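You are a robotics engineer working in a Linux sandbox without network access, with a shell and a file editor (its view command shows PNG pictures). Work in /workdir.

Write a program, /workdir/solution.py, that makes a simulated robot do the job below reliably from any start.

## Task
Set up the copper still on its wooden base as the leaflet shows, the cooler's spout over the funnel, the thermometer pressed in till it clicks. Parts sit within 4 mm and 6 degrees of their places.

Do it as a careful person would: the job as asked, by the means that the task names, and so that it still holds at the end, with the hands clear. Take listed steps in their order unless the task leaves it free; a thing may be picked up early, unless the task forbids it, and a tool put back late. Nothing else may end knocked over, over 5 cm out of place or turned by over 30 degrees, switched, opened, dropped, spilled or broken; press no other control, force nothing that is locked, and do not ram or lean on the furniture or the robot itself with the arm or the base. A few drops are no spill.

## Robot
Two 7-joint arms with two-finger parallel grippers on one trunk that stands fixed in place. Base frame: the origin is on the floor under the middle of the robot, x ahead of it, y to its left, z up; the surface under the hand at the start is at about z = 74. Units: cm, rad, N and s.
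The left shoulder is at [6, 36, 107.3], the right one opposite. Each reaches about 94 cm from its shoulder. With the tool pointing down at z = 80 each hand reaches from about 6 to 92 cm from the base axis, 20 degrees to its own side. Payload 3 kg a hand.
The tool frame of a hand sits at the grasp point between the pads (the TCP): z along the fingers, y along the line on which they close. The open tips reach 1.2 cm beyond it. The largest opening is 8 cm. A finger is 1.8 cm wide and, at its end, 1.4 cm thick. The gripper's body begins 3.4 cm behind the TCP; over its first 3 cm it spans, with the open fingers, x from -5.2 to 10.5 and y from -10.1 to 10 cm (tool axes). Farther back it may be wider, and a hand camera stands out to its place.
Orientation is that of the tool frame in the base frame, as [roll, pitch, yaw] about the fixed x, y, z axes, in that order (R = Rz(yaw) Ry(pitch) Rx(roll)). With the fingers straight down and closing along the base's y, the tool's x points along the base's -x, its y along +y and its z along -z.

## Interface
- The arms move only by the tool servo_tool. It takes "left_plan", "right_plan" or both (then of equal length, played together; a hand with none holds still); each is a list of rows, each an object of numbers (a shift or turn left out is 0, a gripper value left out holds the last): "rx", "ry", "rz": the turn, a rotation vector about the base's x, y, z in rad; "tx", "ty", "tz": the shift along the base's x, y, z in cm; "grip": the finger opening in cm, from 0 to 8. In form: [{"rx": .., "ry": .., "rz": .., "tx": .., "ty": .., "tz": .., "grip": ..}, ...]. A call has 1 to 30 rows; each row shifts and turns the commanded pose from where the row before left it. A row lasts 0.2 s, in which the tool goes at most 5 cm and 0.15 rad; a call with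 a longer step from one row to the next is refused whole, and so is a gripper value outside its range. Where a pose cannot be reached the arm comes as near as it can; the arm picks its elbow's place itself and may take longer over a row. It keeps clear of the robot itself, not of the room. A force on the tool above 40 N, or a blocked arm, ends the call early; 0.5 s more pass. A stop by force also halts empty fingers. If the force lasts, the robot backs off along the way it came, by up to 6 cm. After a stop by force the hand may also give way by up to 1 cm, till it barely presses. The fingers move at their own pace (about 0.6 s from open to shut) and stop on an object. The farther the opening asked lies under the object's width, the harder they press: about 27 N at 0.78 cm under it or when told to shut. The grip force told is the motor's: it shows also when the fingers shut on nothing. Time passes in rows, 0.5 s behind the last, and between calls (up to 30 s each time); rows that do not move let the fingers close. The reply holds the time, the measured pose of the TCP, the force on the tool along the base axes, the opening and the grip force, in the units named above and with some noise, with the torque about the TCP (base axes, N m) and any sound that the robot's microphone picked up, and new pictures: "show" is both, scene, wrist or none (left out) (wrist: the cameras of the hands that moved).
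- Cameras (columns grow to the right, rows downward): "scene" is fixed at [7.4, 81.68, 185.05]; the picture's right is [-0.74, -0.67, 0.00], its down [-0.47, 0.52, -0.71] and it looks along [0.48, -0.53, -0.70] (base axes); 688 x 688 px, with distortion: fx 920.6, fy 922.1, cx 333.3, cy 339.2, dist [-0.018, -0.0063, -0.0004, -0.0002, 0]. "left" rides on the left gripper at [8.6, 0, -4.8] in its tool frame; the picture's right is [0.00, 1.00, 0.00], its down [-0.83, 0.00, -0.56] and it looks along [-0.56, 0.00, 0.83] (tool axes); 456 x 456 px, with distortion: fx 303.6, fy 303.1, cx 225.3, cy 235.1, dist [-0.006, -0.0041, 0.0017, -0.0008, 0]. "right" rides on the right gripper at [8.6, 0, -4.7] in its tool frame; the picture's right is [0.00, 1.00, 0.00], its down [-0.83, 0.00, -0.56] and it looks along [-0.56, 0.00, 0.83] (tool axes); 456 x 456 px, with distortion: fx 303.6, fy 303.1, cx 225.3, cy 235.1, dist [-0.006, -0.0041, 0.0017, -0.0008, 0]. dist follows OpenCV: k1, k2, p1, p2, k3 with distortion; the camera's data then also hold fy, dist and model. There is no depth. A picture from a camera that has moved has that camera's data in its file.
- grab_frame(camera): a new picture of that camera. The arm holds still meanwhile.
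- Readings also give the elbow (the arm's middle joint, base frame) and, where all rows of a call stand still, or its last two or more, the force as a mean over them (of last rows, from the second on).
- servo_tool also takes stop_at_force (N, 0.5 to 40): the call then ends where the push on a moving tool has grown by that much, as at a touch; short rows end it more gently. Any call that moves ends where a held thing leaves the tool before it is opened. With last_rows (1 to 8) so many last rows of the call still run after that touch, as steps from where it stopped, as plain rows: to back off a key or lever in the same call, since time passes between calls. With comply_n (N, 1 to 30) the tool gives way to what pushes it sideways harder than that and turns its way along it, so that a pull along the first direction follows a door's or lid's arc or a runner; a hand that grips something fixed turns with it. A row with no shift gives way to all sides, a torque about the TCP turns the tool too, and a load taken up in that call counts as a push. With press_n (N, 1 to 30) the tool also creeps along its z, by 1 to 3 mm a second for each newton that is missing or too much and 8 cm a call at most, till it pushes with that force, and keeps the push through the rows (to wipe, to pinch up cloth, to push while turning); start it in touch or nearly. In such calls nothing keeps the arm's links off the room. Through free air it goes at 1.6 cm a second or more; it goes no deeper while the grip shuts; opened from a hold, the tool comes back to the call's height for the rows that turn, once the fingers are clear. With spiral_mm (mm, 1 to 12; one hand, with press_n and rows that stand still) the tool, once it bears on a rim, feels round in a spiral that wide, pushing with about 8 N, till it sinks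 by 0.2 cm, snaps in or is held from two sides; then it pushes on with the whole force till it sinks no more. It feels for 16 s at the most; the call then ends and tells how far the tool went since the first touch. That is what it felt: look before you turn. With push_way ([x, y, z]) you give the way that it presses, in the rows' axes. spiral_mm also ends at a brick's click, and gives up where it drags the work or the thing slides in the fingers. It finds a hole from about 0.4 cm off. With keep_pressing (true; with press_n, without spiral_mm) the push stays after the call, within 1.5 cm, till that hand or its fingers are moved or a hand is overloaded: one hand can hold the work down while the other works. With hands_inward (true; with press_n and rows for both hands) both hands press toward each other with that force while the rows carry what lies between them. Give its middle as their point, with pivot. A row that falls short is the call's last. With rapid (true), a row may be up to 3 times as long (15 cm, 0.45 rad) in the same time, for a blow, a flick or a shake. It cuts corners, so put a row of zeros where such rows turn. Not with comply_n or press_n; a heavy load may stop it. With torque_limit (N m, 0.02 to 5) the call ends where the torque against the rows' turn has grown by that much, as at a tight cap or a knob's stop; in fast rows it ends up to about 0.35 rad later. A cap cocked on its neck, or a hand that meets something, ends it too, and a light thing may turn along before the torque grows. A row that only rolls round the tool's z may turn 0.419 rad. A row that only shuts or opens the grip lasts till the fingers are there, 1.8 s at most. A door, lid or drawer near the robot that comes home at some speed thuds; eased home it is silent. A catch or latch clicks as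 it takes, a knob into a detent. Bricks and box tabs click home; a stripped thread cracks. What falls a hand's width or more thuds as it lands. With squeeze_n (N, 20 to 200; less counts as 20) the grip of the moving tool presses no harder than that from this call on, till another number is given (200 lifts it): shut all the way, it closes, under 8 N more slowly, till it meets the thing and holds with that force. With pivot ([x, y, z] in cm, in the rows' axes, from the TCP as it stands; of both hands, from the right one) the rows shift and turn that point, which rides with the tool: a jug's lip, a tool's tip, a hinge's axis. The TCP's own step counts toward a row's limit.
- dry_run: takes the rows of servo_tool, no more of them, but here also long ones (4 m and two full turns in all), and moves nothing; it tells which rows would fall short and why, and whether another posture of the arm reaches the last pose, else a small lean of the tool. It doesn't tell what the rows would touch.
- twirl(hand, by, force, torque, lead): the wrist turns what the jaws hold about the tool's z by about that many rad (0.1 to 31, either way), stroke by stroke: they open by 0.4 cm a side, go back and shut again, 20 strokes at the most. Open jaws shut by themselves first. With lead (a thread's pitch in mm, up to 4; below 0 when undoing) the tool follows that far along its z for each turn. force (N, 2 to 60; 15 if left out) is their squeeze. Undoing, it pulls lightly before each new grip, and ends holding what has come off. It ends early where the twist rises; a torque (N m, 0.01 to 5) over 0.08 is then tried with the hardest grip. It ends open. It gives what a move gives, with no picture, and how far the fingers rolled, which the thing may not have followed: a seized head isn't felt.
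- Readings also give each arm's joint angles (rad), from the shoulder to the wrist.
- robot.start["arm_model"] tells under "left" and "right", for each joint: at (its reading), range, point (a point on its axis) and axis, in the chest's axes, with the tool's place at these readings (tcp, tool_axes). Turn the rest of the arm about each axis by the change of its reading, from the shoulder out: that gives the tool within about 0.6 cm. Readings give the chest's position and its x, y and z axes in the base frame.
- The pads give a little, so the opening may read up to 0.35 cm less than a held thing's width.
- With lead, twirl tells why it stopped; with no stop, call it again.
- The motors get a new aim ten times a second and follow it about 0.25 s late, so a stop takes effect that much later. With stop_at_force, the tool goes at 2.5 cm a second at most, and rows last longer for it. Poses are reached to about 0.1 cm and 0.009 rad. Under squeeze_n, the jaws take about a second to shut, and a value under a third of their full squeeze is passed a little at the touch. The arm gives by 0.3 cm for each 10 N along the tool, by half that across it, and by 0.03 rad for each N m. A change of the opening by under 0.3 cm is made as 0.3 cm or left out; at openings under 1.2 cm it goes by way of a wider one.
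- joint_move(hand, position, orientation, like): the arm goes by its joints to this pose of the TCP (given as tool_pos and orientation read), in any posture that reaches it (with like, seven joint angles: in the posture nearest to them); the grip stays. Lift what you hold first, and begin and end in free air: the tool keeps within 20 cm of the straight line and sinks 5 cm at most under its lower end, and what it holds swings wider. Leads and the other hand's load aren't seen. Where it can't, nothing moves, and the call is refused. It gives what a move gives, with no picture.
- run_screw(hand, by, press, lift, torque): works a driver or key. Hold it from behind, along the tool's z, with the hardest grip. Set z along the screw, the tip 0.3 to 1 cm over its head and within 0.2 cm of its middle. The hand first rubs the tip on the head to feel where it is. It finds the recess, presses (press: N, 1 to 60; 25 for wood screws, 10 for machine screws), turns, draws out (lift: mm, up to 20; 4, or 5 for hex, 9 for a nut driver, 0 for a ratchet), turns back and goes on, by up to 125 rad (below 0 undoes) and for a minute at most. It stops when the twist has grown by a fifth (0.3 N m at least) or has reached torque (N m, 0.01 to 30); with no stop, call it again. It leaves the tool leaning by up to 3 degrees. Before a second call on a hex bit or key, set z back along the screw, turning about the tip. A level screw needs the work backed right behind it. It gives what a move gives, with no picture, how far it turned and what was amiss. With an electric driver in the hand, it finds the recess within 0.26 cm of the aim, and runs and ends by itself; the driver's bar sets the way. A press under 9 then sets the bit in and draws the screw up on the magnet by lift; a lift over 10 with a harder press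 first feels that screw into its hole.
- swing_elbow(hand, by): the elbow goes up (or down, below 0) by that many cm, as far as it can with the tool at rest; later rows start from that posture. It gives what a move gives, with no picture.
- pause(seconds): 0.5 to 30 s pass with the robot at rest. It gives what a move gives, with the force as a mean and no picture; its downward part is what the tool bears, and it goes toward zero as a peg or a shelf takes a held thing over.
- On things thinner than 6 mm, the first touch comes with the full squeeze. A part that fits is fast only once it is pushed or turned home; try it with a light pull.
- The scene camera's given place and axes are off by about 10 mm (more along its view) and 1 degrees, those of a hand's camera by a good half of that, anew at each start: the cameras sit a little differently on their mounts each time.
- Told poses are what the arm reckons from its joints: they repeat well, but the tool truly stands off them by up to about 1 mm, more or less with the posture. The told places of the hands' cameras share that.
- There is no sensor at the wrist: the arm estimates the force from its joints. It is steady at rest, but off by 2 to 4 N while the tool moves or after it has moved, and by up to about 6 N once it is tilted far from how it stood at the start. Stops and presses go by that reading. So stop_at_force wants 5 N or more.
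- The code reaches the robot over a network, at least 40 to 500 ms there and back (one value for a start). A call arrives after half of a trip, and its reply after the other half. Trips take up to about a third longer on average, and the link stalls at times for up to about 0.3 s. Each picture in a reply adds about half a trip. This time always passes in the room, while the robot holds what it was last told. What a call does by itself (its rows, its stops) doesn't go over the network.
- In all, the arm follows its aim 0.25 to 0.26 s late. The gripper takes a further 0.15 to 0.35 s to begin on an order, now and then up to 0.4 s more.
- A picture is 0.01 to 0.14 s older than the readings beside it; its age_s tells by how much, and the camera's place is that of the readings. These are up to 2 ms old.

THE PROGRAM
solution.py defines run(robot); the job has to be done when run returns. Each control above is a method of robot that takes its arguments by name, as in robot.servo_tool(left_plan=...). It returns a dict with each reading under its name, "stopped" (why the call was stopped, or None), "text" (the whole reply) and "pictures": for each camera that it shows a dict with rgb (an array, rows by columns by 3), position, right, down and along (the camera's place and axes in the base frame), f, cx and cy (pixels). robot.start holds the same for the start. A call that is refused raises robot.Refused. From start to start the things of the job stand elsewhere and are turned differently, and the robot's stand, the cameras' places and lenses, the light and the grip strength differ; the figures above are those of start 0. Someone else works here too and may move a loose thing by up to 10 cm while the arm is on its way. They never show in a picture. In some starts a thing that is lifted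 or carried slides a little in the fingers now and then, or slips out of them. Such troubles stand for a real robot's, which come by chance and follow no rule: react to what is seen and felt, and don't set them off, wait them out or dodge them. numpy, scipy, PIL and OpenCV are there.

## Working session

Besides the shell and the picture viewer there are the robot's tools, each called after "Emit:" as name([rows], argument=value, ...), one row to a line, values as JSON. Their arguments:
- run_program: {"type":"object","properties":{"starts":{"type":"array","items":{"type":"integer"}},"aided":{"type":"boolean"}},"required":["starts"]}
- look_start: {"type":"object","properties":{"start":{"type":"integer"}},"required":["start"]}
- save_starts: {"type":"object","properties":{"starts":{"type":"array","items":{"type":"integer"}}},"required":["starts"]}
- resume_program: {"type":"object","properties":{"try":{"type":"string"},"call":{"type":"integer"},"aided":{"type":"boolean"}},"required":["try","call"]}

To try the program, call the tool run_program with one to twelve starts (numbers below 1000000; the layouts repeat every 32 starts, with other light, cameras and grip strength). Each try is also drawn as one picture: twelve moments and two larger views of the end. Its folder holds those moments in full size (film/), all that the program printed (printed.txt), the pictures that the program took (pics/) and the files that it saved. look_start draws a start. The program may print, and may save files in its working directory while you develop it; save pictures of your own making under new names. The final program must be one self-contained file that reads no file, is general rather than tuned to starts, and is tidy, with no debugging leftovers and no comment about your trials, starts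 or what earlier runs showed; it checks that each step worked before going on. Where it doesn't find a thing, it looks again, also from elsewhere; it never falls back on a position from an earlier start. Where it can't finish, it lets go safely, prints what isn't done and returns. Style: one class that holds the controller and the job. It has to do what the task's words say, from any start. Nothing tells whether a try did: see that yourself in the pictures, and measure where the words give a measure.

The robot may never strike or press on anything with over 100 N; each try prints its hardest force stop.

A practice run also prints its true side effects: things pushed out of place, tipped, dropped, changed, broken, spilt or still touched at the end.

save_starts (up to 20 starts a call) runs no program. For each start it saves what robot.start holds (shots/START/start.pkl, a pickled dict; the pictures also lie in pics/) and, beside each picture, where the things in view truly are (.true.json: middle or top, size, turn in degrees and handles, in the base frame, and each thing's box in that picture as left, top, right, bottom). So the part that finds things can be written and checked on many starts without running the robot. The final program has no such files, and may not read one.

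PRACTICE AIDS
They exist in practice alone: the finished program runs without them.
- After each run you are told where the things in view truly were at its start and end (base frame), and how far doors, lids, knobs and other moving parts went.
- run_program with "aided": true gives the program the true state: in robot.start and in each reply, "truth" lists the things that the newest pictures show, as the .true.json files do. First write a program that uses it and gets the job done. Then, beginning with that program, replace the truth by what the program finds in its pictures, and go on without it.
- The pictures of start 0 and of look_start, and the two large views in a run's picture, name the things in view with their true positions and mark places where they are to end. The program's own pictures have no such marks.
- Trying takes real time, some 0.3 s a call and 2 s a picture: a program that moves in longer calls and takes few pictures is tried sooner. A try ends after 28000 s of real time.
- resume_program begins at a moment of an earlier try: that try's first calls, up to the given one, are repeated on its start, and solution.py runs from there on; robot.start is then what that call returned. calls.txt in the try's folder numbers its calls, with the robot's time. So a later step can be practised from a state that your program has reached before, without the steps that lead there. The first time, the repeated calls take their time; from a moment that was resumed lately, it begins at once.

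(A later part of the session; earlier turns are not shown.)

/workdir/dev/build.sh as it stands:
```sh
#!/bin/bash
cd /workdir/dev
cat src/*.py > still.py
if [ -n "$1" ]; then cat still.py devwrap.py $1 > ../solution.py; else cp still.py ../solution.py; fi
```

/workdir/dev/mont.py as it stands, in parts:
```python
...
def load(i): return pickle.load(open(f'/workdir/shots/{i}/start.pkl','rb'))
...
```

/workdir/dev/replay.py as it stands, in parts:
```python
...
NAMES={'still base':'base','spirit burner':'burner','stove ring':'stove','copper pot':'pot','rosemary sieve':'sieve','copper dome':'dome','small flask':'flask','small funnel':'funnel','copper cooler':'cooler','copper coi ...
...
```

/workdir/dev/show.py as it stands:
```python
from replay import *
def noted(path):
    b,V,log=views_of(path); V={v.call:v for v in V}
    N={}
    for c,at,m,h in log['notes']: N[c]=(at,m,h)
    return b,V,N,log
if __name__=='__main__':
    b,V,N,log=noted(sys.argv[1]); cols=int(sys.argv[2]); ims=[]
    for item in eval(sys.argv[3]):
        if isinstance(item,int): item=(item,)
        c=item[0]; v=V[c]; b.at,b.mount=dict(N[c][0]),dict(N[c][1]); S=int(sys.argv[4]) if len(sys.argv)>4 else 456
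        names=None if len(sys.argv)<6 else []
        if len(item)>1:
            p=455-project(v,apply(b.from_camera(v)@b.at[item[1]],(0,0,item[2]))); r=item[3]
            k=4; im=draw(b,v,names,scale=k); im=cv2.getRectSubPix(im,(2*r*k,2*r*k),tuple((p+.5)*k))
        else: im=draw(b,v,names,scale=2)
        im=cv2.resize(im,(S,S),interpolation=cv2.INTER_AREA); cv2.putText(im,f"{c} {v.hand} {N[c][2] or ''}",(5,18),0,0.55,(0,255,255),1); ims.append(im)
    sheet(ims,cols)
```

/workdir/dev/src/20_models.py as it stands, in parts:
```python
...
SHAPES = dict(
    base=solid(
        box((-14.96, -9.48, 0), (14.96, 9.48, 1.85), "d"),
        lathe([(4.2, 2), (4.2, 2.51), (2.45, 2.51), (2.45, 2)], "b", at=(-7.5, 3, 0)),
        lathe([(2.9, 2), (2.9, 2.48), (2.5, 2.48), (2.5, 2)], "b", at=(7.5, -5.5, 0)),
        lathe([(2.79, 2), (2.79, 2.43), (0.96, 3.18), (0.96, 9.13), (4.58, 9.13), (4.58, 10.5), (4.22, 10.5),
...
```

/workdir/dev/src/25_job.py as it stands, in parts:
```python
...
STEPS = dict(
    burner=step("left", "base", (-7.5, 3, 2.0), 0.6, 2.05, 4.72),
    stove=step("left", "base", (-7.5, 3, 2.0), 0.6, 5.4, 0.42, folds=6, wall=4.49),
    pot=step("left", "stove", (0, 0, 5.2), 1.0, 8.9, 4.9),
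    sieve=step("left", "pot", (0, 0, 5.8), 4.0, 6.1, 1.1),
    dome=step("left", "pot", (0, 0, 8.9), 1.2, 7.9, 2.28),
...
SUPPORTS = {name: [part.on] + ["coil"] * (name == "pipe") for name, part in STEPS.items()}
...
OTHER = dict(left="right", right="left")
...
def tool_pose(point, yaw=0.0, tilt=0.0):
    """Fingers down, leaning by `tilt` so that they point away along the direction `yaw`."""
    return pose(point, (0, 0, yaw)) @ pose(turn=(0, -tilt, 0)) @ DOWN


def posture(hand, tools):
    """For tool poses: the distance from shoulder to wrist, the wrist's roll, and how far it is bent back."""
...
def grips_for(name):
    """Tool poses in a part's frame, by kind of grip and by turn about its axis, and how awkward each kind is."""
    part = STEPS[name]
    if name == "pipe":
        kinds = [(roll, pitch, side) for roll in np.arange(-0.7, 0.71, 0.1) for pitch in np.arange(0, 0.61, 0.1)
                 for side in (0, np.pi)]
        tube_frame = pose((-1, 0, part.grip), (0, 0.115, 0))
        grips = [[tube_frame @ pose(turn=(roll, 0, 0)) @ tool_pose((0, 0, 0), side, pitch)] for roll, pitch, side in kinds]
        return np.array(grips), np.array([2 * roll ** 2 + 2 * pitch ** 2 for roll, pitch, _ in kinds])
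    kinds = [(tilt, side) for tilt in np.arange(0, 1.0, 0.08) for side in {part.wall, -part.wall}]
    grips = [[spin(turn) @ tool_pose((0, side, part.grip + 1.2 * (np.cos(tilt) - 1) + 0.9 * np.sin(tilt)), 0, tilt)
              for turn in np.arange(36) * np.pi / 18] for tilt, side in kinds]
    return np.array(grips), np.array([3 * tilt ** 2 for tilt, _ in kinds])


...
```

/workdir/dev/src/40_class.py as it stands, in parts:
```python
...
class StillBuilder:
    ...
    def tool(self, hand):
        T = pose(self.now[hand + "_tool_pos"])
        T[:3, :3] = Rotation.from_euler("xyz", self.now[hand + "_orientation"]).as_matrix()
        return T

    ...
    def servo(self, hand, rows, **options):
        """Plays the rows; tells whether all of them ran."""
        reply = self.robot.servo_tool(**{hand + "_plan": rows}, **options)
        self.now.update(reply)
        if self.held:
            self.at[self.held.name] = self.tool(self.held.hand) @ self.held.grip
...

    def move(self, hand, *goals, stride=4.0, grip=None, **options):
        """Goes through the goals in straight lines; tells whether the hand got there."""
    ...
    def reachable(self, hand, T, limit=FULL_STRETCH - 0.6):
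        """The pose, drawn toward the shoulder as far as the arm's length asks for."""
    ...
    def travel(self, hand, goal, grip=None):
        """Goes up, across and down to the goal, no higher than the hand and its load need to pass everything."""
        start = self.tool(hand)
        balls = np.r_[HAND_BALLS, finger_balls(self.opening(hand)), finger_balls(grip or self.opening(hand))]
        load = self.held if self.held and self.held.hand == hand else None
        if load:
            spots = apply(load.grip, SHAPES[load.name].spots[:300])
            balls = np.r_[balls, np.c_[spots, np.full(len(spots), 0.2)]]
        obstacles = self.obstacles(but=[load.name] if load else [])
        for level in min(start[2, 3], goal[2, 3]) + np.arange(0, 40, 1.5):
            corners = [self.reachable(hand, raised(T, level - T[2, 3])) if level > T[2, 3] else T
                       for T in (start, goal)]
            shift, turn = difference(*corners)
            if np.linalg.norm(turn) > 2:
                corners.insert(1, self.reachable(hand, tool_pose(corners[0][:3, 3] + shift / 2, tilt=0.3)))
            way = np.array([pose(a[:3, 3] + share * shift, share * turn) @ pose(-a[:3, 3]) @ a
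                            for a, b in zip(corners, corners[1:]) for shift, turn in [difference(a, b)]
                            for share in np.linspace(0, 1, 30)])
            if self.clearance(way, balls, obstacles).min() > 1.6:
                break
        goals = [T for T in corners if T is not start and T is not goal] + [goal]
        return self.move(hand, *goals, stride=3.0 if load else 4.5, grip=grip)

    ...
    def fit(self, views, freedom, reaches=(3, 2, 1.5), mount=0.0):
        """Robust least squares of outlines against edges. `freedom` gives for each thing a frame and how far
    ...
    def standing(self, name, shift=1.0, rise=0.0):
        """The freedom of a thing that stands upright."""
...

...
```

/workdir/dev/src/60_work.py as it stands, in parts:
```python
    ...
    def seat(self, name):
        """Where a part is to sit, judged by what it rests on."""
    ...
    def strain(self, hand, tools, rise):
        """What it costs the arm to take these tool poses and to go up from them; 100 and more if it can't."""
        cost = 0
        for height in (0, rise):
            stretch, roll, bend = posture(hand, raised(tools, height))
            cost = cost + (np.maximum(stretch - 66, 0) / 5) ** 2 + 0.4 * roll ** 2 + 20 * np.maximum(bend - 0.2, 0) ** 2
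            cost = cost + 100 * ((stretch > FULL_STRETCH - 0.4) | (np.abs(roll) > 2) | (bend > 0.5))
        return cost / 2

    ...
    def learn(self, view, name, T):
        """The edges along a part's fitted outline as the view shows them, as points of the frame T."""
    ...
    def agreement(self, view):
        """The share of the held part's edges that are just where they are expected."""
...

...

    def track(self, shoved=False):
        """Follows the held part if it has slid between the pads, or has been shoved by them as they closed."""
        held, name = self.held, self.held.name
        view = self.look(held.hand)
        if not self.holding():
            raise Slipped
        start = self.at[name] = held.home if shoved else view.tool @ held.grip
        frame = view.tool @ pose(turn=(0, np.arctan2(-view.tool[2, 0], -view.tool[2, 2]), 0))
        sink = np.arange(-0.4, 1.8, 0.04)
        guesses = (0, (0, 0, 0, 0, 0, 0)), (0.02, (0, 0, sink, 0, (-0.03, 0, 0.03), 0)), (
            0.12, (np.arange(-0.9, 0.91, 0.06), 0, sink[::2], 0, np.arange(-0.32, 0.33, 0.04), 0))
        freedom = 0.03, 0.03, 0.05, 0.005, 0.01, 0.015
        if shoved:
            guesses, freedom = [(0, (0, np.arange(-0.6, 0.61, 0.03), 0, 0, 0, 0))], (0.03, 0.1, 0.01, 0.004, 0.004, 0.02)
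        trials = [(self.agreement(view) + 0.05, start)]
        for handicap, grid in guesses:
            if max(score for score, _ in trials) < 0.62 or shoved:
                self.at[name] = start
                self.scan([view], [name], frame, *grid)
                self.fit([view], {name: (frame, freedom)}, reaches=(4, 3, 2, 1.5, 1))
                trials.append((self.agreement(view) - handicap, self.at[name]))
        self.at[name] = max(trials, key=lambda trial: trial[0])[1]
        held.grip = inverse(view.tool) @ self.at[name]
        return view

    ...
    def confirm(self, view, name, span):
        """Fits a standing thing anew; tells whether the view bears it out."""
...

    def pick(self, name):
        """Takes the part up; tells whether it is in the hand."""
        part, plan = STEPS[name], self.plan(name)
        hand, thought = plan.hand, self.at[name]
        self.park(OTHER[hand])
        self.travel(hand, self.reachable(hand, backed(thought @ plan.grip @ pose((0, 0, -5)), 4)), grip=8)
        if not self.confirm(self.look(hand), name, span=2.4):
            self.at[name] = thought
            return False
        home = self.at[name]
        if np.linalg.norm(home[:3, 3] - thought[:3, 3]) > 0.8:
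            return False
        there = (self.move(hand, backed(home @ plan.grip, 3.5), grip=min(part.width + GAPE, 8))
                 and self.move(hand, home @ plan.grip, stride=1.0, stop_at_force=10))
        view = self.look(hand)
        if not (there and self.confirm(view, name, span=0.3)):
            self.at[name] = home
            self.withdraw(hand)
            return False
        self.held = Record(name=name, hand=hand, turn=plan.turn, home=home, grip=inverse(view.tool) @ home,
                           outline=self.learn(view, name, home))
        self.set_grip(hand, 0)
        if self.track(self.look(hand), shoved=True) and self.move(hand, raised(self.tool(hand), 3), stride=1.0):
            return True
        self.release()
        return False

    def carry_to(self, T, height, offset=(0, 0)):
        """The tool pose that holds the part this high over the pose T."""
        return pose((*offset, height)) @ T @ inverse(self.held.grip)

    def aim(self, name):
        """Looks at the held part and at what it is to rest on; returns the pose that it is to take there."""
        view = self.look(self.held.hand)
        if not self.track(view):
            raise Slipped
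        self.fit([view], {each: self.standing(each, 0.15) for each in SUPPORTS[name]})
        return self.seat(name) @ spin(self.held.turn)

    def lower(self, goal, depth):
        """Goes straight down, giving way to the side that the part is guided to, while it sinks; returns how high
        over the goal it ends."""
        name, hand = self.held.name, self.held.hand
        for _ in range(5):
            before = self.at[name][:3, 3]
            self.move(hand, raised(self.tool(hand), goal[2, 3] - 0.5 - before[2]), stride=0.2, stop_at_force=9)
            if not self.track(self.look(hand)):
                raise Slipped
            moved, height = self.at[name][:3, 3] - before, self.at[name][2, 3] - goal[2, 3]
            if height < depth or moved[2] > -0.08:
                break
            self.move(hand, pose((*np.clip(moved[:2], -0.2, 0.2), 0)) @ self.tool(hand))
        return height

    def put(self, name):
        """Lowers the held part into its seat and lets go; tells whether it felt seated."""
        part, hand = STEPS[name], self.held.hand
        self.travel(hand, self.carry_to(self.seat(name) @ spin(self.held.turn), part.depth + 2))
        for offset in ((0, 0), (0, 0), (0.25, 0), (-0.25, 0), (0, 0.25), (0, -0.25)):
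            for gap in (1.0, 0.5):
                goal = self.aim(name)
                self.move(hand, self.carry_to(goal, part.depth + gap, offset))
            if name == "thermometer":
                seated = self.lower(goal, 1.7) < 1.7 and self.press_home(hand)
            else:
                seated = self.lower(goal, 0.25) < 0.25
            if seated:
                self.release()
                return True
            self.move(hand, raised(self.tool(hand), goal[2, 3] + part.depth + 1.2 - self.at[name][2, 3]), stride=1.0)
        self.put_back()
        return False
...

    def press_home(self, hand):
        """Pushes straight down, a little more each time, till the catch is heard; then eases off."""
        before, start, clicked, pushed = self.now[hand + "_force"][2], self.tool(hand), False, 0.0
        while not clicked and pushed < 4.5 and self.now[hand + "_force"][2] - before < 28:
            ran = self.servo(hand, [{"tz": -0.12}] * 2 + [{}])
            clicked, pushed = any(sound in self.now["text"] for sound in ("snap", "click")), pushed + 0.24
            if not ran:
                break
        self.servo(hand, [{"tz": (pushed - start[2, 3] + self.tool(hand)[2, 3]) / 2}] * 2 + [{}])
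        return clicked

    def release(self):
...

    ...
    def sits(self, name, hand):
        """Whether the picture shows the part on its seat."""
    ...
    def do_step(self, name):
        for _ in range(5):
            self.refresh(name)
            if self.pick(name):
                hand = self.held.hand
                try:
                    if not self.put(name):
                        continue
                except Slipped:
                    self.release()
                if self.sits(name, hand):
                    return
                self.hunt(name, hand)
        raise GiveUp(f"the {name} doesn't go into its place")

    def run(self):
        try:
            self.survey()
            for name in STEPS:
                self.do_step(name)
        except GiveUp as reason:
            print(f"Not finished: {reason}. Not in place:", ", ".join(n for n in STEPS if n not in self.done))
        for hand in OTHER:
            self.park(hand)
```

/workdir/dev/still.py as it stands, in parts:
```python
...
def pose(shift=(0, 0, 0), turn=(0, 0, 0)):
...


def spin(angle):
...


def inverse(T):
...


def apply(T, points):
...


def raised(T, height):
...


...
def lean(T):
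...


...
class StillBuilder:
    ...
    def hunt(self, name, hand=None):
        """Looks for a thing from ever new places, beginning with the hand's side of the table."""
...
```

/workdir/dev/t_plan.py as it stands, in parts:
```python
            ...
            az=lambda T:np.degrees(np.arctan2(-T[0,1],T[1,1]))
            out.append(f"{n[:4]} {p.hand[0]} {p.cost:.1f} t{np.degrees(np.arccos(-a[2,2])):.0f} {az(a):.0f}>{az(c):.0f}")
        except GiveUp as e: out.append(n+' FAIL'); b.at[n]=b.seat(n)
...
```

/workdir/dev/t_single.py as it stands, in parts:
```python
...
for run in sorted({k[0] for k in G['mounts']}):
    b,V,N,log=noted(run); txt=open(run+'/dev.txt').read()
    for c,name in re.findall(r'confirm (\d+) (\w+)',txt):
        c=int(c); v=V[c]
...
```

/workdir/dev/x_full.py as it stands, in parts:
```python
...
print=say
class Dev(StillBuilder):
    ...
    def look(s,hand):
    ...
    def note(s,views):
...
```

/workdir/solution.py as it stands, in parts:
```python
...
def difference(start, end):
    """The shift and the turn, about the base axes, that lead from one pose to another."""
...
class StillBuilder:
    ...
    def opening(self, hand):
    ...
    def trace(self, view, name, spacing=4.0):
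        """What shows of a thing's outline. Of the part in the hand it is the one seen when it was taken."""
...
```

```bash
cd /workdir/dev && python - <<'E'
def sub(path, old, new, count=1):
    s=open(path).read(); assert s.count(old)>=1,(path,old[:60]); open(path,'w').write(s.replace(old,new,count))
def between(path,a,b,new):
    s=open(path).read(); i=s.index(a); j=s.index(b,i); open(path,'w').write(s[:i]+new+s[j:])
W='src/60_work.py'
sub(W,'''        if self.track(self.look(hand), shoved=True) and self.move(hand, raised(self.tool(hand), 3), stride=1.0):
            return True
        self.release()
        return False
''','''        self.track(shoved=True)
        self.move(hand, raised(self.tool(hand), 3), stride=1.0)
        return True
''')
between(W,'    def aim(','    def press_home','''    def aim(self, name):
        """Looks at the held part and at what it is to rest on; returns the pose that it is to take there."""
        view = self.track()
        supports = [each for each in SUPPORTS[name] if each != "base"]
        if supports:
            self.fit([view], {each: self.standing(each, 0.1) for each in supports})
        return self.seat(name) @ spin(self.held.turn)

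    def lower(self, goal, enough):
        """Goes straight down, giving way to the side that the part is guided to, and feels round for the way in
        where it bears on a rim. Tells whether it ends less than `enough` over the goal."""
        name, hand = self.held.name, self.held.hand
        for _ in range(5):
            before = self.at[name][:3, 3]
            self.move(hand, raised(self.tool(hand), goal[2, 3] - 0.4 - before[2]), stride=0.15, stop_at_force=8)
            self.track()
            if self.at[name][2, 3] - goal[2, 3] < enough:
                return True
            moved = self.at[name][:3, 3] - before
            if np.linalg.norm(moved[:2]) < 0.05 or moved[2] > -0.08:
                break
            self.move(hand, pose((*np.clip(moved[:2], -0.2, 0.2), 0)) @ self.tool(hand))
        self.servo(hand, [{}] * 3, press_n=7, spiral_mm=4, push_way=[0, 0, -1])
        self.track()
        return self.at[name][2, 3] - goal[2, 3] < enough

    def put(self, name):
        """Lowers the held part into its seat and lets go; tells whether it felt seated."""
        part, hand = STEPS[name], self.held.hand
        self.travel(hand, self.carry_to(self.seat(name) @ spin(self.held.turn), part.depth + 2))
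        for _ in range(3):
            for gap in (1.0, 0.5):
                goal = self.aim(name)
                self.move(hand, self.carry_to(goal, part.depth + gap))
            if name == "thermometer":
                seated = self.lower(goal, 1.7) and self.press_home(hand)
            else:
                seated = self.lower(goal, 0.25)
            if seated:
                self.release()
                return True
            self.move(hand, raised(self.tool(hand), goal[2, 3] + part.depth + 1.2 - self.at[name][2, 3]), stride=1.0)
        self.put_back()
        return False

    def put_back(self):
        """Sets the held part down where it was taken from."""
        hand, home = self.held.hand, self.held.home
        self.travel(hand, self.carry_to(home, 3))
        self.track()
        self.move(hand, self.carry_to(home, 2.8))
        self.lower(home, 0.25)
        self.release()

''')
sub(W,'''    def carry_to(self, T, height, offset=(0, 0)):
        """The tool pose that holds the part this high over the pose T."""
        return pose((*offset, height)) @ T @ inverse(self.held.grip)''','''    def carry_to(self, T, height):
        """The tool pose that holds the part this high over the pose T."""
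        return raised(T, height) @ inverse(self.held.grip)''')
sub(W,'''            if self.pick(name):
                hand = self.held.hand
                try:
                    if not self.put(name):
                        continue
                except Slipped:
                    self.release()
                if self.sits(name, hand):
                    return
                self.hunt(name, hand)
''','''            plan = self.plan(name)
            try:
                if not (self.pick(name, plan) and self.put(name)):
                    continue
            except Slipped:
                self.release()
            if self.sits(name, plan.hand):
                return
            self.hunt(name, plan.hand)
''')
sub(W,'''    def pick(self, name):
        """Takes the part up; tells whether it is in the hand."""
        part, plan = STEPS[name], self.plan(name)
        hand, thought = plan.hand, self.at[name]
''','''    def pick(self, name, plan):
        """Takes the part up; tells whether it is in the hand."""
        part, hand, thought = STEPS[name], plan.hand, self.at[name]
''')
E
./build.sh x_full.py
cat > t_track.py <<'E'
from show import *
import re
for run in sys.argv[1:]:
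    b,V,N,log=noted(run); txt=open(run+'/dev.txt').read()
    for block in txt.split('== ')[1:]:
        name=block.split()[0]; cs=[int(c) for c in re.findall(r'track (\d+)',block)][:7]; cf=[int(c) for c in re.findall(r'confirm (\d+)',block)]
        if len(cs)<2: continue
        home=N[cf[0]][0][name]; v=V[cf[1]]; b.held=None; b.at,b.mount=dict(N[cf[1]][0]),dict(N[cf[1]][1]); b.done=list(STEPS)[:list(STEPS).index(name)]
        b.confirm(v,name,.2)
        b.held=Record(name=name,hand=v.hand,home=home,grip=inverse(v.tool)@home,outline=b.learn(v,name,home)); b.holding=lambda:True; out=[]; E=[]
        def err(T,c):
            t=[t for t in log['calls'][c-1][2]['truth'] if NAMES.get(t['name'])==name]
            return apply(T,(0,-2.35*(name=='cooler'),{'pipe':4.6}.get(name,SHAPES[name].faces[...,2].max()/2)))-t[0]['centre'] if t else np.full(3,np.nan)
        e0=err(home,cf[1])
        for c in cs:
            v=V[c]; b.at=dict(N[c][0]); old=b.at[name]; b.look=lambda h:v; b.track(shoved=c==cs[0])
            E.append((np.linalg.norm(err(old,c)-e0),np.linalg.norm(err(b.at[name],c)-e0),b.agreement(v),np.degrees(lean(old)),np.degrees(lean(b.at[name]))))
        E=np.array(E)
        if np.nanmax(E[:,:2])>.2 or E[:,2].min()<.5: print(run[-2:],name,'old',E[:,0],'new',E[:,1],'a',E[:,2],'lean',E[:,4].round(1))
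E
python t_track.py ../runs/013_start{0,1,7,10,11,12,13,16} 2>&1 | grep -v Warn | cut -c1-220
```

```text
t0 stove old [0.04 0.04 0.04 0.04] new [0.04 0.02 0.04 0.04] a [0.85 0.44 0.49 0.65] lean [0.  0.3 0.4 0.5]
t0 pot old [0.02 0.09 0.1  0.11] new [0.01 0.07 0.09 0.1 ] a [0.8  0.49 0.5  0.51] lean [0.  0.2 0.2 0. ]
t0 dome old [0.06 0.05 0.08 0.1 ] new [0.06 0.05 0.09 0.1 ] a [0.88 0.51 0.49 0.45] lean [0.  0.2 0.1 0.3]
t0 flask old [0.03 0.09 0.11 0.14] new [0.06 0.13 0.14 0.13] a [0.66 0.58 0.59 0.42] lean [0.  1.4 1.1 1.1]
t0 cooler old [0.11 0.15 0.1  0.11] new [0.11 0.05 0.13 0.13] a [0.86 0.37 0.47 0.48] lean [0.  2.  0.3 0.5]
t0 coil old [ 0.01 18.72] new [ 0.01 18.72] a [0.89 0.04] lean [0.1 0.2]
t1 pot old [0.12 0.08 0.02 0.07] new [0.06 0.06 0.05 0.05] a [0.34 0.4  0.36 0.4 ] lean [0.1 0.4 0.4 0.1]
t1 dome old [0.06 0.04 0.05 0.06] new [0.07 0.04 0.05 0.07] a [0.77 0.56 0.53 0.48] lean [0.  0.2 0.2 0. ]
t1 flask old [0.16 0.23 0.23 0.25 0.14] new [0.06 0.11 0.13 0.16 0.13] a [0.43 0.45 0.53 0.52 0.53] lean [0.  1.9 2.8 2.7 2.8]
t1 cooler old [0.1  0.17 0.12 0.24] new [0.1  0.13 0.09 0.15] a [0.77 0.63 0.61 0.51] lean [0.  0.2 0.4 0.2]
t1 coil old [0.02 0.08 0.12 0.12] new [0.02 0.08 0.12 0.12] a [0.88 0.55 0.54 0.39] lean [0.  0.4 0.4 0. ]
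t1 pipe old [0.04 0.1  0.13 0.32] new [0.1  0.09 0.12 0.12] a [0.68 0.49 0.43 0.42] lean [0.2 1.5 1.1 0.7]
t7 pot old [0.02 0.08 0.03 0.06] new [0.02 0.07 0.03 0.06] a [0.77 0.47 0.52 0.48] lean [0.1 0.3 0.3 0.1]
t7 flask old [0.15 0.04 0.08 0.19] new [0.15 0.05 0.09 0.12] a [0.42 0.63 0.58 0.49] lean [0.  1.7 0.5 1.1]
t7 coil old [0.02 0.03 0.1  0.07] new [0.01 0.03 0.09 0.07] a [0.8  0.53 0.53 0.32] lean [0.  0.3 0.2 0.1]
t7 pipe old [0.01 0.08 0.12 0.07] new [0.04 0.07 0.08 0.07] a [0.74 0.44 0.44 0.45] lean [0.1 0.2 1.2 0.9]
10 stove old [ 0.04 14.21] new [ 0.03 14.2 ] a [0.83 0.03] lean [0.1 0.3]
10 pot old [0.01 0.06 0.07 0.04] new [0.01 0.03 0.08 0.03] a [0.82 0.46 0.5  0.55] lean [0.  0.1 0.1 0.1]
10 dome old [0.07 0.1  0.09 0.09] new [0.07 0.11 0.09 0.08] a [0.87 0.56 0.55 0.42] lean [0.1 0.3 0.3 0.2]
10 flask old [0.23 0.31 0.22 0.28] new [0.09 0.14 0.12 0.14] a [0.34 0.36 0.36 0.3 ] lean [0.  0.9 1.2 0.7]
10 coil old [0.02 0.11 0.1  0.06] new [0.02 0.11 0.09 0.05] a [0.82 0.41 0.45 0.43] lean [0.1 0.2 0.  0.2]
10 pipe old [0.05 0.59] new [0.07 0.12] a [0.44 0.19] lean [0.  1.5]
10 thermometer old [0.06 0.06 0.09 0.1 ] new [0.05 0.06 0.08 0.08] a [0.3  0.65 0.65 0.63] lean [0.  0.4 0.4 0.4]
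11 pot old [0.02 0.04 0.03 0.05] new [0.02 0.04 0.03 0.05] a [0.71 0.4  0.42 0.4 ] lean [0.  0.1 0.1 0.1]
11 funnel old [0.11 0.2  0.2  0.19] new [0.12 0.18 0.19 0.17] a [0.74 0.64 0.63 0.65] lean [0.1 0.4 0.5 0.2]
11 coil old [0.01 0.09 0.1  0.04] new [0.01 0.1  0.1  0.04] a [0.9  0.58 0.57 0.41] lean [0.1 0.4 0.3 0. ]
11 pipe old [0.05 0.12 0.12 0.09] new [0.06 0.1  0.11 0.06] a [0.59 0.56 0.54 0.48] lean [0.  0.1 0.1 0.4]
12 dome old [0.08 0.12 0.17 0.13] new [0.08 0.11 0.15 0.11] a [0.8  0.44 0.44 0.4 ] lean [0.  0.4 0.4 0.1]
12 flask old [0.09 0.31 0.23 0.22] new [0.19 0.22 0.19 0.18] a [0.44 0.32 0.3  0.52] lean [0.  0.3 1.4 0.1]
12 coil old [0.02 0.07 0.03 0.06] new [0.01 0.07 0.03 0.06] a [0.88 0.59 0.59 0.38] lean [0.  0.1 0.4 0.1]
12 pipe old [0.02 0.12 0.18 0.34] new [0.05 0.03 0.05 0.12] a [0.79 0.45 0.47 0.41] lean [0.1 0.9 0.9 1.2]
13 stove old [0.08 0.08 0.06 0.03] new [0.14 0.09 0.06 0.05] a [0.34 0.41 0.39 0.44] lean [0.1 0.9 0.9 1.1]
13 pot old [0.04 0.07 0.08 0.23] new [0.04 0.07 0.09 0.07] a [0.72 0.41 0.48 0.47] lean [0.  0.1 0.1 0.2]
13 dome old [0.03 0.03 0.06 0.03] new [0.03 0.03 0.06 0.03] a [0.92 0.44 0.43 0.39] lean [0.  0.2 0.2 0.2]
13 flask old [0.09 0.39 0.42 0.41 0.39 0.43 0.36] new [0.18 0.18 0.19 0.18 0.16 0.21 0.15] a [0.51 0.42 0.43 0.45 0.45 0.44 0.42] lean [0.  0.2 1.5 1.9 1.6 1.4 1.4]
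13 cooler old [0.21 0.05 0.11 0.07 0.15 0.05 0.08] new [0.11 0.08 0.11 0.08 0.13 0.14 0.1 ] a [0.82 0.71 0.64 0.6  0.61 0.63 0.68] lean [0.  0.8 1.2 1.9 1.2 1.1 2.7]
16 stove old [0.1  0.07 0.12 0.05] new [0.1  0.1  0.11 0.06] a [0.88 0.28 0.35 0.42] lean [0.1 0.3 1.2 1.2]
16 dome old [0.01 0.07 0.09 0.07] new [0.01 0.07 0.09 0.08] a [0.84 0.51 0.48 0.42] lean [0.  0.1 0.4 0.2]
16 flask old [0.09 0.09 0.08 0.11] new [0.1  0.11 0.09 0.1 ] a [0.46 0.42 0.47 0.55] lean [0.  0.3 0.8 0.4]
16 coil old [0.09 0.09 0.1  0.09] new [0.09 0.08 0.1  0.16] a [0.75 0.53 0.52 0.33] lean [0.  0.2 0.3 1.5]
16 pipe old [0.09 0.13 0.09 0.18] new [0.14 0.14 0.1  0.16] a [0.7  0.43 0.43 0.41] lean [0.1 1.1 0.2 0.8]
```

```bash
cd /workdir/dev && python - <<'E'
def sub(path, old, new, count=1):
    s=open(path).read(); assert s.count(old)>=1,(path,old[:60]); open(path,'w').write(s.replace(old,new,count))
def between(path,a,b,new):
    s=open(path).read(); i=s.index(a); j=s.index(b,i); open(path,'w').write(s[:i]+new+s[j:])
W='src/60_work.py'; J='src/25_job.py'; C='src/40_class.py'
sub(W,"if max(score for score, _ in trials) < 0.62 or shoved:","if max(score for score, _ in trials) < 0.7 - 3 * handicap or shoved:")
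sub(J,"""                 for side in (0, np.pi)]""","""                 for side in (0, np.pi) if side or not pitch]""")
sub(J,"[2 * roll ** 2 + 2 * pitch ** 2 for roll, pitch, _ in kinds]","[2 * roll ** 2 + 2 * pitch ** 2 + 3 * (not side) for roll, pitch, side in kinds]")
sub(C,"""            if np.linalg.norm(turn) > 2:
                corners.insert(1, self.reachable(hand, tool_pose(corners[0][:3, 3] + shift / 2, tilt=0.3)))
""","""            if np.linalg.norm(turn) > 2:
                first, last = (posture(hand, T)[1] for T in corners)
                between = pose(corners[0][:3, 3] + shift / 2, (0, 0, (last - first) / 2)) @ pose(-corners[0][:3, 3])
                corners.insert(1, self.reachable(hand, between @ corners[0]))
""")
E
./build.sh x_full.py; python - <<'E'
from replay import *
for yaw in(-1.5,-.5,.5,1.5):
    print(yaw,[np.round(posture('left',tool_pose((70,36,85),yaw,t))[1],2) for t in(0,.4,.8)])
E
sed -i 's/out.append(f"{n\[:4\]}/out.append(f"{n[:4]}/' t_plan.py; (python t_plan.py "range(0,16)" > a.txt & python t_plan.py "range(16,32)" > b.txt; wait); cat a.txt b.txt | awk -F'|' '{split($1,a," "); print a[1],$6,$8,$9,$10}'; grep -c FAIL a.txt b.txt
```

```text
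-1.5 [np.float64(1.5), np.float64(1.62), np.float64(1.68)]
-0.5 [np.float64(0.5), np.float64(0.61), np.float64(0.82)]
0.5 [np.float64(-0.5), np.float64(-0.61), np.float64(-0.82)]
1.5 [np.float64(-1.5), np.float64(-1.62), np.float64(-1.68)]
0  flas l 0.7 t23 -17>-18   cool r 0.4 t18 29>32   coil r 0.5 t23 3>22   pipe r 2.3 t29 89>88 
1  flas l 0.7 t23 -20>-13   cool r 0.6 t23 7>7   coil r 0.7 t23 0>27   pipe r 1.8 t35 69>93 
2  flas l 1.3 t23 -25>-1   cool r 0.2 t5 44>39   coil r 0.1 t9 5>29   pipe r 1.6 t24 91>86 
3  flas l 1.0 t23 -20>20   cool r 0.4 t18 27>10   coil r 0.5 t23 7>20   pipe r 2.5 t35 100>86 
4  flas l 0.6 t23 -25>-24   cool r 0.4 t9 55>36   coil r 0.2 t14 6>26   pipe r 1.8 t26 92>73 
5  flas l 0.7 t23 -25>-14   cool r 0.6 t18 -0>-4   coil r 0.5 t23 10>26   pipe r 2.0 t29 87>92 
6  flas l 0.6 t23 -23>-19   cool r 1.0 t23 48>41   coil r 0.5 t23 11>21   pipe r 2.2 t29 94>87 
7  flas l 0.6 t23 -31>-17   cool r 0.8 t23 39>33   coil r 0.2 t14 1>23   pipe r 1.3 t29 76>79 
8  flas l 0.8 t23 -18>11   cool r 0.5 t14 45>41   coil r 0.5 t18 4>21   pipe r 2.3 t29 97>87 
9  flas l 0.6 t23 -33>-7   cool r 0.3 t14 45>33   coil r 0.3 t18 7>23   pipe r 1.4 t31 75>79 
10  flas l 0.8 t23 -17>7   cool r 0.4 t18 33>27   coil r 0.4 t18 1>27   pipe FAIL 
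11  flas l 0.7 t23 -22>-8   cool r 0.6 t23 27>42   coil r 0.8 t23 3>22   pipe r 2.7 t29 102>98 
12  flas l 0.7 t23 -21>-18   cool r 0.4 t18 18>12   coil r 0.5 t18 2>22   pipe r 2.5 t29 103>88 
13  flas l 0.7 t23 -22>-8   cool r 0.9 t28 29>32   coil r 1.0 t28 1>22   pipe r 6.2 t35 -68>-82 
14  flas l 0.9 t23 -24>13   cool r 0.1 t9 21>13   coil r 0.2 t14 3>23   pipe r 1.6 t24 90>90 
15  flas l 1.2 t23 -28>6   cool r 0.2 t9 47>26   coil r 0.2 t9 -1>26   pipe r 1.2 t29 74>82 
16  flas l 0.8 t23 -21>-1   cool r 0.2 t14 16>9   coil r 0.4 t18 3>19   pipe r 2.4 t29 108>85 
17  flas l 1.0 t23 -23>23   cool r 0.5 t18 4>3   coil r 0.3 t14 -0>23   pipe r 1.1 t29 58>89 
18  flas l 0.7 t23 -22>-9   cool r 0.7 t23 1>11   coil r 0.9 t28 1>21   pipe r 2.5 t29 92>97 
19  flas l 0.7 t23 -17>0   cool r 0.7 t23 32>30   coil r 0.8 t28 6>20   pipe r 3.0 t29 103>96 
20  flas l 0.6 t23 -33>-12   cool r 0.2 t9 34>38   coil r 0.2 t14 7>28   pipe r 1.2 t29 61>84 
21  flas l 1.1 t23 -30>26   cool r 0.4 t18 22>36   coil r 0.5 t23 -1>26   pipe r 1.6 t29 75>92 
22  flas l 1.3 t18 -27>-4   cool r 0.4 t18 40>36   coil r 0.4 t18 2>26   pipe r 2.4 t29 102>82 
23  flas l 0.6 t23 -21>-14   cool r 0.4 t18 9>6   coil r 0.5 t23 6>26   pipe r 1.7 t35 71>82 
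24  flas l 0.6 t23 -24>-13   cool r 0.2 t14 21>7   coil r 0.3 t18 5>27   pipe r 1.7 t29 83>83 
25  flas l 0.6 t23 -34>-13   cool r 0.6 t18 49>37   coil r 0.5 t23 6>27   pipe r 2.2 t35 86>83 
26  flas l 0.7 t23 -20>-0   cool r 0.3 t14 39>30   coil r 0.3 t14 -2>30   pipe r 1.1 t29 58>86 
27  flas l 0.6 t23 -24>-21   cool r 1.0 t23 32>29   coil r 0.1 t9 1>29   pipe r 1.2 t24 74>86 
28  flas l 0.9 t23 -22>-26   cool r 0.6 t18 17>4   coil r 0.7 t23 -2>24   pipe r 2.3 t29 83>90 
29  flas l 0.9 t23 -31>11   cool r 0.4 t18 1>11   coil r 0.5 t18 2>21   pipe r 2.4 t29 101>97 
30  flas l 0.7 t23 -23>2   cool r 0.3 t9 41>42   coil r 0.3 t14 5>22   pipe r 1.9 t29 97>88 
31  flas l 0.9 t23 -26>17   cool r 0.6 t23 30>27   coil r 0.7 t23 3>27   pipe r 1.6 t35 62>93 
a.txt:1
b.txt:0
```

```bash
cd /workdir/dev && sed -i 's|(0, 0, (last - first) / 2)|(0, 0, (first - last) / 2)|' src/40_class.py && sed -i 's/(np.abs(roll) > 2)/(np.abs(roll) > 2.6)/' src/60_work.py && python - <<'E'
def sub(path, old, new, count=1):
    s=open(path).read(); assert s.count(old)>=1,(path,old[:60]); open(path,'w').write(s.replace(old,new,count))
J='src/25_job.py'
sub(J,"""        kinds = [(roll, pitch, side) for roll in np.arange(-0.7, 0.71, 0.1) for pitch in np.arange(0, 0.61, 0.1)
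                 for side in (0, np.pi) if side or not pitch]""","""        kinds = [(roll, pitch) for roll in np.arange(-0.7, 0.71, 0.1) for pitch in np.arange(0, 0.61, 0.1)]""")
sub(J,"tool_pose((0, 0, 0), side, pitch)] for roll, pitch, side in kinds]","tool_pose((0, 0, 0), np.pi, pitch)] for roll, pitch in kinds]")
sub(J,"[2 * roll ** 2 + 2 * pitch ** 2 + 3 * (not side) for roll, pitch, side in kinds]","[2 * roll ** 2 + 2 * pitch ** 2 for roll, pitch in kinds]")
E
./build.sh x_full.py; python - <<'E'
from replay import *
st=pickle.load(open('/workdir/shots/0/start.pkl','rb'))
m=st['arm_model']['right']
for j in (m['joints'] if 'joints' in m else []): print(j['at'],j['range'])
if 'joints' not in m: print(m)
# roll vs q7 in logs
out=[]
for run in glob.glob('../runs/013_start1[013]'):
    log=pickle.load(open(run+'/log.pkl','rb'))
    for n,kw,r in log['calls']:
        for h in OTHER:
            if h+'_plan' in kw:
                T=pose(r[h+'_tool_pos']); T[:3,:3]=Rotation.from_euler('xyz',r[h+'_orientation']).as_matrix()
                out.append((posture(h,T)[1],r[h+'_joint angles'][6]))
o=np.array(out); d=o[:,1]-o[:,0]; print(np.percentile(d,[0,5,50,95,100]),o.min(0),o.max(0))
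E
(python t_plan.py "range(0,16)" > a.txt & python t_plan.py "range(16,32)" > b.txt; wait); cat a.txt b.txt | awk -F'|' '{split($1,a," "); printf "%s%s;", a[1],$10}'; grep -c FAIL a.txt b.txt
```

```text
{'at': [0.23475, 0.13788, 0.07854, 2.02214, -0.01274, 0.9821, 0.32044], 'range': [[-2.86234, 2.86234], [-1.72788, 1.72788], [-2.86234, 2.86234], [0.10472, 3.03687], [-2.86234, 2.86234], [-0.57596, 3.12414], [-3.64774, 2.07694]], 'point': [[6.0, -36.0, 0.0], [6.0, -36.0, 0.0], [10.23, -34.99, 31.3], [18.0, -32.47, 30.17], [52.7, -21.09, 15.7], [52.7, -21.09, 15.7], [61.05, -18.32, 5.0]], 'axis': [[0.0, 0.0, 1.0], [-0.2326, 0.9726, 0.0], [0.1337, 0.032, 0.9905], [-0.3075, 0.9515, 0.0108], [0.7895, 0.2614, -0.5553], [-0.3142, 0.9493, 0.0001], [-0.0002, 0.0001, -1.0]], 'slides': [False, False, False, False, False, False, False], 'tcp': [61.05, -18.32, -5.0], 'tool_axes': [[-1.0, 0.0008, 0.0002], [0.0008, 1.0, 0.0001], [-0.0002, 0.0001, -1.0]]}
[-2.98 -0.49  0.02  1.08  1.72] [-1.29 -1.48] [1.74 2.02]
0 pipe r 2.3 t29 89>88 ;1 pipe r 1.8 t35 69>93 ;2 pipe r 1.6 t24 91>86 ;3 pipe r 2.5 t35 100>86 ;4 pipe r 1.8 t26 92>73 ;5 pipe r 2.0 t29 87>92 ;6 pipe r 2.2 t29 94>87 ;7 pipe r 1.3 t29 76>79 ;8 pipe r 2.3 t29 97>87 ;9 pipe r 1.4 t31 75>79 ;10 pipe r 3.0 t31 117>83 ;11 pipe r 2.7 t29 102>98 ;12 pipe r 2.5 t29 103>88 ;13 pipe r 3.5 t35 112>98 ;14 pipe r 1.6 t24 90>90 ;15 pipe r 1.2 t29 74>82 ;16 pipe r 2.4 t29 108>85 ;17 pipe r 1.1 t29 58>89 ;18 pipe r 2.5 t29 92>97 ;19 pipe r 3.0 t29 103>96 ;20 pipe r 1.2 t29 61>84 ;21 pipe r 1.6 t29 75>92 ;22 pipe r 2.4 t29 102>82 ;23 pipe r 1.7 t35 71>82 ;24 pipe r 1.7 t29 83>83 ;25 pipe r 2.2 t35 86>83 ;26 pipe r 1.1 t29 58>86 ;27 pipe r 1.2 t24 74>86 ;28 pipe r 2.3 t29 83>90 ;29 pipe r 2.4 t29 101>97 ;30 pipe r 1.9 t29 97>88 ;31 pipe r 1.6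 t35 62>93 ;a.txt:0
b.txt:0
```

```bash
cd /workdir/dev && sed -i 's/(np.abs(roll) > 2.6)/(np.abs(roll + 0.5) > 2.2)/' src/60_work.py && python - <<'E'
def sub(path, old, new, count=1):
    s=open(path).read(); assert s.count(old)>=1,(path,old[:60]); open(path,'w').write(s.replace(old,new,count))
def between(path,a,b,new):
    s=open(path).read(); i=s.index(a); j=s.index(b,i); open(path,'w').write(s[:i]+new+s[j:])
X='x_full.py'
between(X,'    def track(','    def aim(','''    def track(s,*a_,**k):
        n=s.held.name; a=s.held.home if k.get('shoved') else s.tool(s.held.hand)@s.held.grip
        try: view=super().track(*a_,**k)
        except Slipped:
            s.events.append('lost:'+n); print('  LOST',s.last.call,'w%.2f'%s.opening(s.held.hand),s.err(n)); raise
        s.note([view]); d=s.at[n][:3,3]-a[:3,3]
        print('  track',view.call,'w%.2f'%s.opening(s.held.hand),'a%.2f n%d'%(s.agreement(view),len(s.trace(view,n).points)),*(['d',d,np.degrees(difference(a,s.at[n])[1])] if abs(d).max()>1e-6 else []),s.err(n))
        if np.linalg.norm(d)>.25: s.events.append('slid:'+n)
        return view
''')
between(X,'    def lower(','def run(','''    def lower(s,goal,enough):
        c=len(s.robot.calls); r=super().lower(goal,enough); n=s.held.name; print('  lowered',s.at[n][:3,3]-goal[:3,3])
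        if any('spiral_mm' in x[1] for x in s.robot.calls[c:]): s.events.append('spiral:'+n)
        if not r: s.events.append('jam:'+n)
        return r
''')
E
cat > x_off.py <<'E'
_Dev=Dev
class Dev(_Dev):
    tried={}
    def lower(s,goal,enough):
        n=s.held.name
        if n not in s.tried:
            s.tried[n]=1; a=np.random.default_rng(len(s.robot.calls)).uniform(0,6.28); s.move(s.held.hand,pose((.38*np.cos(a),.38*np.sin(a),0))@s.tool(s.held.hand))
        return super().lower(goal,enough)
E
./build.sh "x_full.py x_off.py"; tail -12 ../solution.py | head -3
```

```text
        import resource; print('cpu',round(_tm.process_time()-t),'MB',resource.getrusage(0).ru_maxrss//1024)
        for h in OTHER: print(h,b.mount[h][:3,3],np.degrees(difference(np.eye(4),b.mount[h])[1]))
        spy.dump(mount=b.mount,at=b.at,notes=b.notes,lines=b.lines)
```

Emit:
run_program(starts=[13,10,17], aided=true)

```text
start 13: the program ran to its end; ended at 182 s after 133 calls; force stops 0; side effects: none; picture: runs/015_start13/film.png
truly, at the start (base frame, cm): still base middle [80.3, 4.4, 79.2], turned -78.0 degrees; spirit burner middle [59.2, 28.6, 75.9], turned -75.0 degrees; stove ring middle [74.2, 31.4, 77.1], turned -90.0 degrees; copper pot middle [86.1, 30.4, 78.9], turned -89.0 degrees; rosemary sieve middle [60.1, 39.9, 77.4], turned -91.0 degrees; copper dome middle [75.3, 44.7, 78.3], turned -70.0 degrees; small flask middle [62.8, 18.0, 76.3], turned -112.0 degrees; small funnel middle [61.5, 1.7, 77.3], turned -108.0 degrees; copper cooler middle [81.7, -20.0, 78.2], turned -81.0 degrees; copper coil middle [80.7, -31.3, 79.6], turned -109.0 degrees; swan neck pipe middle [62.6, -28.5, 80.2], turned -64.0 degrees; thermometer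 middle [63.2, 6.8, 77.1], turned -108.0 degrees; drilled block middle [62.3, 4.2, 75.5], turned -108.0 degrees; pipe holder middle [62.6, -28.5, 77.3], turned -64.0 degrees
truly, at the end (base frame, cm): still base middle [80.2, 4.4, 79.2], turned -78.0 degrees; stove ring middle [81.5, 12.3, 79.1], turned -138.0 degrees; copper pot middle [81.4, 12.3, 86.1], turned -107.0 degrees; rosemary sieve middle [69.2, 50.0, 76.4], turned -50.0 degrees; copper dome middle [75.3, 44.7, 78.3], turned -70.0 degrees; small flask middle [62.8, 18.0, 76.3], turned -112.0 degrees; small funnel middle [61.5, 1.7, 77.3], turned -108.0 degrees; copper cooler middle [81.7, -20.0, 78.2], turned -81.0 degrees; copper coil middle [80.7, -31.3, 79.6], turned -109.0 degrees; swan neck pipe middle [62.6, -28.5, 80.2], turned -64.0 degrees; thermometer middle [63.2, 6.8, 77.1], turned -108.0 degrees; pipe holder middle [62.6, -28.5, 77.3], turned -64.0 degrees
done 3 spiral:burner lost:sieve unconfirmed:sieve search:sieve:1 search:sieve:1 again:sieve unconfirmed:sieve again:sieve unconfirmed:sieve again:sieve unconfirmed:sieve again:sieve unconfirmed:sieve [(107, 'thud')]

start 10: the program ran to its end; ended at 179 s after 123 calls; force stops 0; side effects: none; picture: runs/015_start10/film.png
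truly, at the start (base frame, cm): still base middle [77.3, 5.6, 79.2], turned -93.0 degrees; spirit burner middle [61.3, 26.4, 75.9], turned -95.0 degrees; stove ring middle [73.2, 28.6, 77.1], turned -108.0 degrees; copper pot middle [89.8, 29.4, 78.9], turned -85.0 degrees; rosemary sieve middle [70.2, 41.1, 77.4], turned -60.0 degrees; copper dome middle [85.9, 42.5, 78.3], turned -107.0 degrees; small flask middle [56.7, 17.7, 76.3], turned -87.0 degrees; small funnel middle [61.6, 1.2, 77.3], turned -84.0 degrees; copper cooler middle [80.8, -18.5, 78.2], turned -87.0 degrees; copper coil middle [85.6, -31.8, 79.6], turned -89.0 degrees; swan neck pipe middle [63.8, -28.0, 80.2], turned -59.0 degrees; thermometer middle [61.0, 6.6, 77.1], turned -84.0 degrees; pipe holder middle [63.8, -28.0, 77.3], turned -59.0 degrees; drilled block middle [61.3, 3.9, 75.5], turned -84.0 degrees
truly, at the end (base frame, cm): still base middle [77.3, 5.6, 79.2], turned -93.0 degrees; spirit burner middle [80.6, 12.9, 77.9], turned -138.0 degrees; stove ring middle [80.5, 13.0, 79.1], turned -92.0 degrees; copper pot middle [80.5, 13.0, 86.1], turned -97.0 degrees; rosemary sieve middle [101.0, 21.1, 77.4], turned -55.0 degrees; copper dome middle [85.9, 42.5, 78.3], turned -107.0 degrees; small flask middle [56.7, 17.7, 76.3], turned -87.0 degrees; small funnel middle [61.6, 1.2, 77.3], turned -84.0 degrees; copper cooler middle [80.8, -18.5, 78.2], turned -87.0 degrees; copper coil middle [85.6, -31.8, 79.6], turned -89.0 degrees; swan neck pipe middle [63.8, -28.0, 80.2], turned -59.0 degrees; thermometer middle [61.0, 6.6, 77.1], turned -84.0 degrees; pipe holder middle [63.8, -28.0, 77.3], turned -59.0 degrees
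done 3 lost:sieve unconfirmed:sieve search:sieve:1 [(111, 'thud')]

start 17: the program ran to its end; ended at 482 s after 343 calls; force stops 0; side effects: none; picture: runs/015_start17/film.png
truly, at the start (base frame, cm): still base middle [75.7, 4.0, 79.2], turned -87.0 degrees; spirit burner middle [62.4, 26.7, 75.9], turned -108.0 degrees; stove ring middle [75.9, 28.8, 77.1], turned -77.0 degrees; copper pot middle [90.4, 27.0, 78.9], turned -93.0 degrees; rosemary sieve middle [60.8, 37.8, 77.4], turned -117.0 degrees; copper dome middle [84.7, 42.7, 78.3], turned -124.0 degrees; small flask middle [58.8, 13.8, 76.3], turned -113.0 degrees; small funnel middle [58.9, -4.6, 77.3], turned -91.0 degrees; copper cooler middle [84.5, -19.1, 78.2], turned -86.0 degrees; copper coil middle [79.7, -34.8, 79.6], turned -80.0 degrees; swan neck pipe middle [65.1, -23.4, 80.2], turned -118.0 degrees; thermometer middle [58.9, 0.8, 77.1], turned -91.0 degrees; pipe holder middle [65.1, -23.4, 77.3], turned -118.0 degrees; drilled block middle [58.9, -1.9, 75.5], turned -91.0 degrees
truly, at the end (base frame, cm): still base middle [75.7, 4.0, 79.2], turned -87.0 degrees; spirit burner middle [78.2, 11.7, 77.9], turned -105.0 degrees; stove ring middle [78.4, 11.8, 79.1], turned -86.0 degrees; copper pot middle [78.4, 11.9, 86.1], turned -99.0 degrees; copper dome middle [78.4, 11.8, 94.4], turned -141.0 degrees; small flask middle [70.5, -3.8, 78.3], turned -68.0 degrees; small funnel middle [70.5, -3.9, 81.0], turned -126.0 degrees; copper cooler middle [76.6, -3.4, 87.7], turned -86.0 degrees; copper coil middle [79.0, -3.2, 89.5], turned -50.0 degrees; swan neck pipe middle [78.7, 4.3, 98.3], turned -88.0 degrees; thermometer middle [78.4, 11.8,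 103.0], turned -28.0 degrees; pipe holder middle [65.1, -23.4, 77.3], turned -118.0 degrees
done 11 lost:burner unconfirmed:burner search:burner:1 again:burner spiral:burner spiral:dome spiral:flask spiral:funnel unconfirmed:cooler search:cooler:1 again:cooler slid:coil spiral:coil jam:coil [(337, 'snap')]
```

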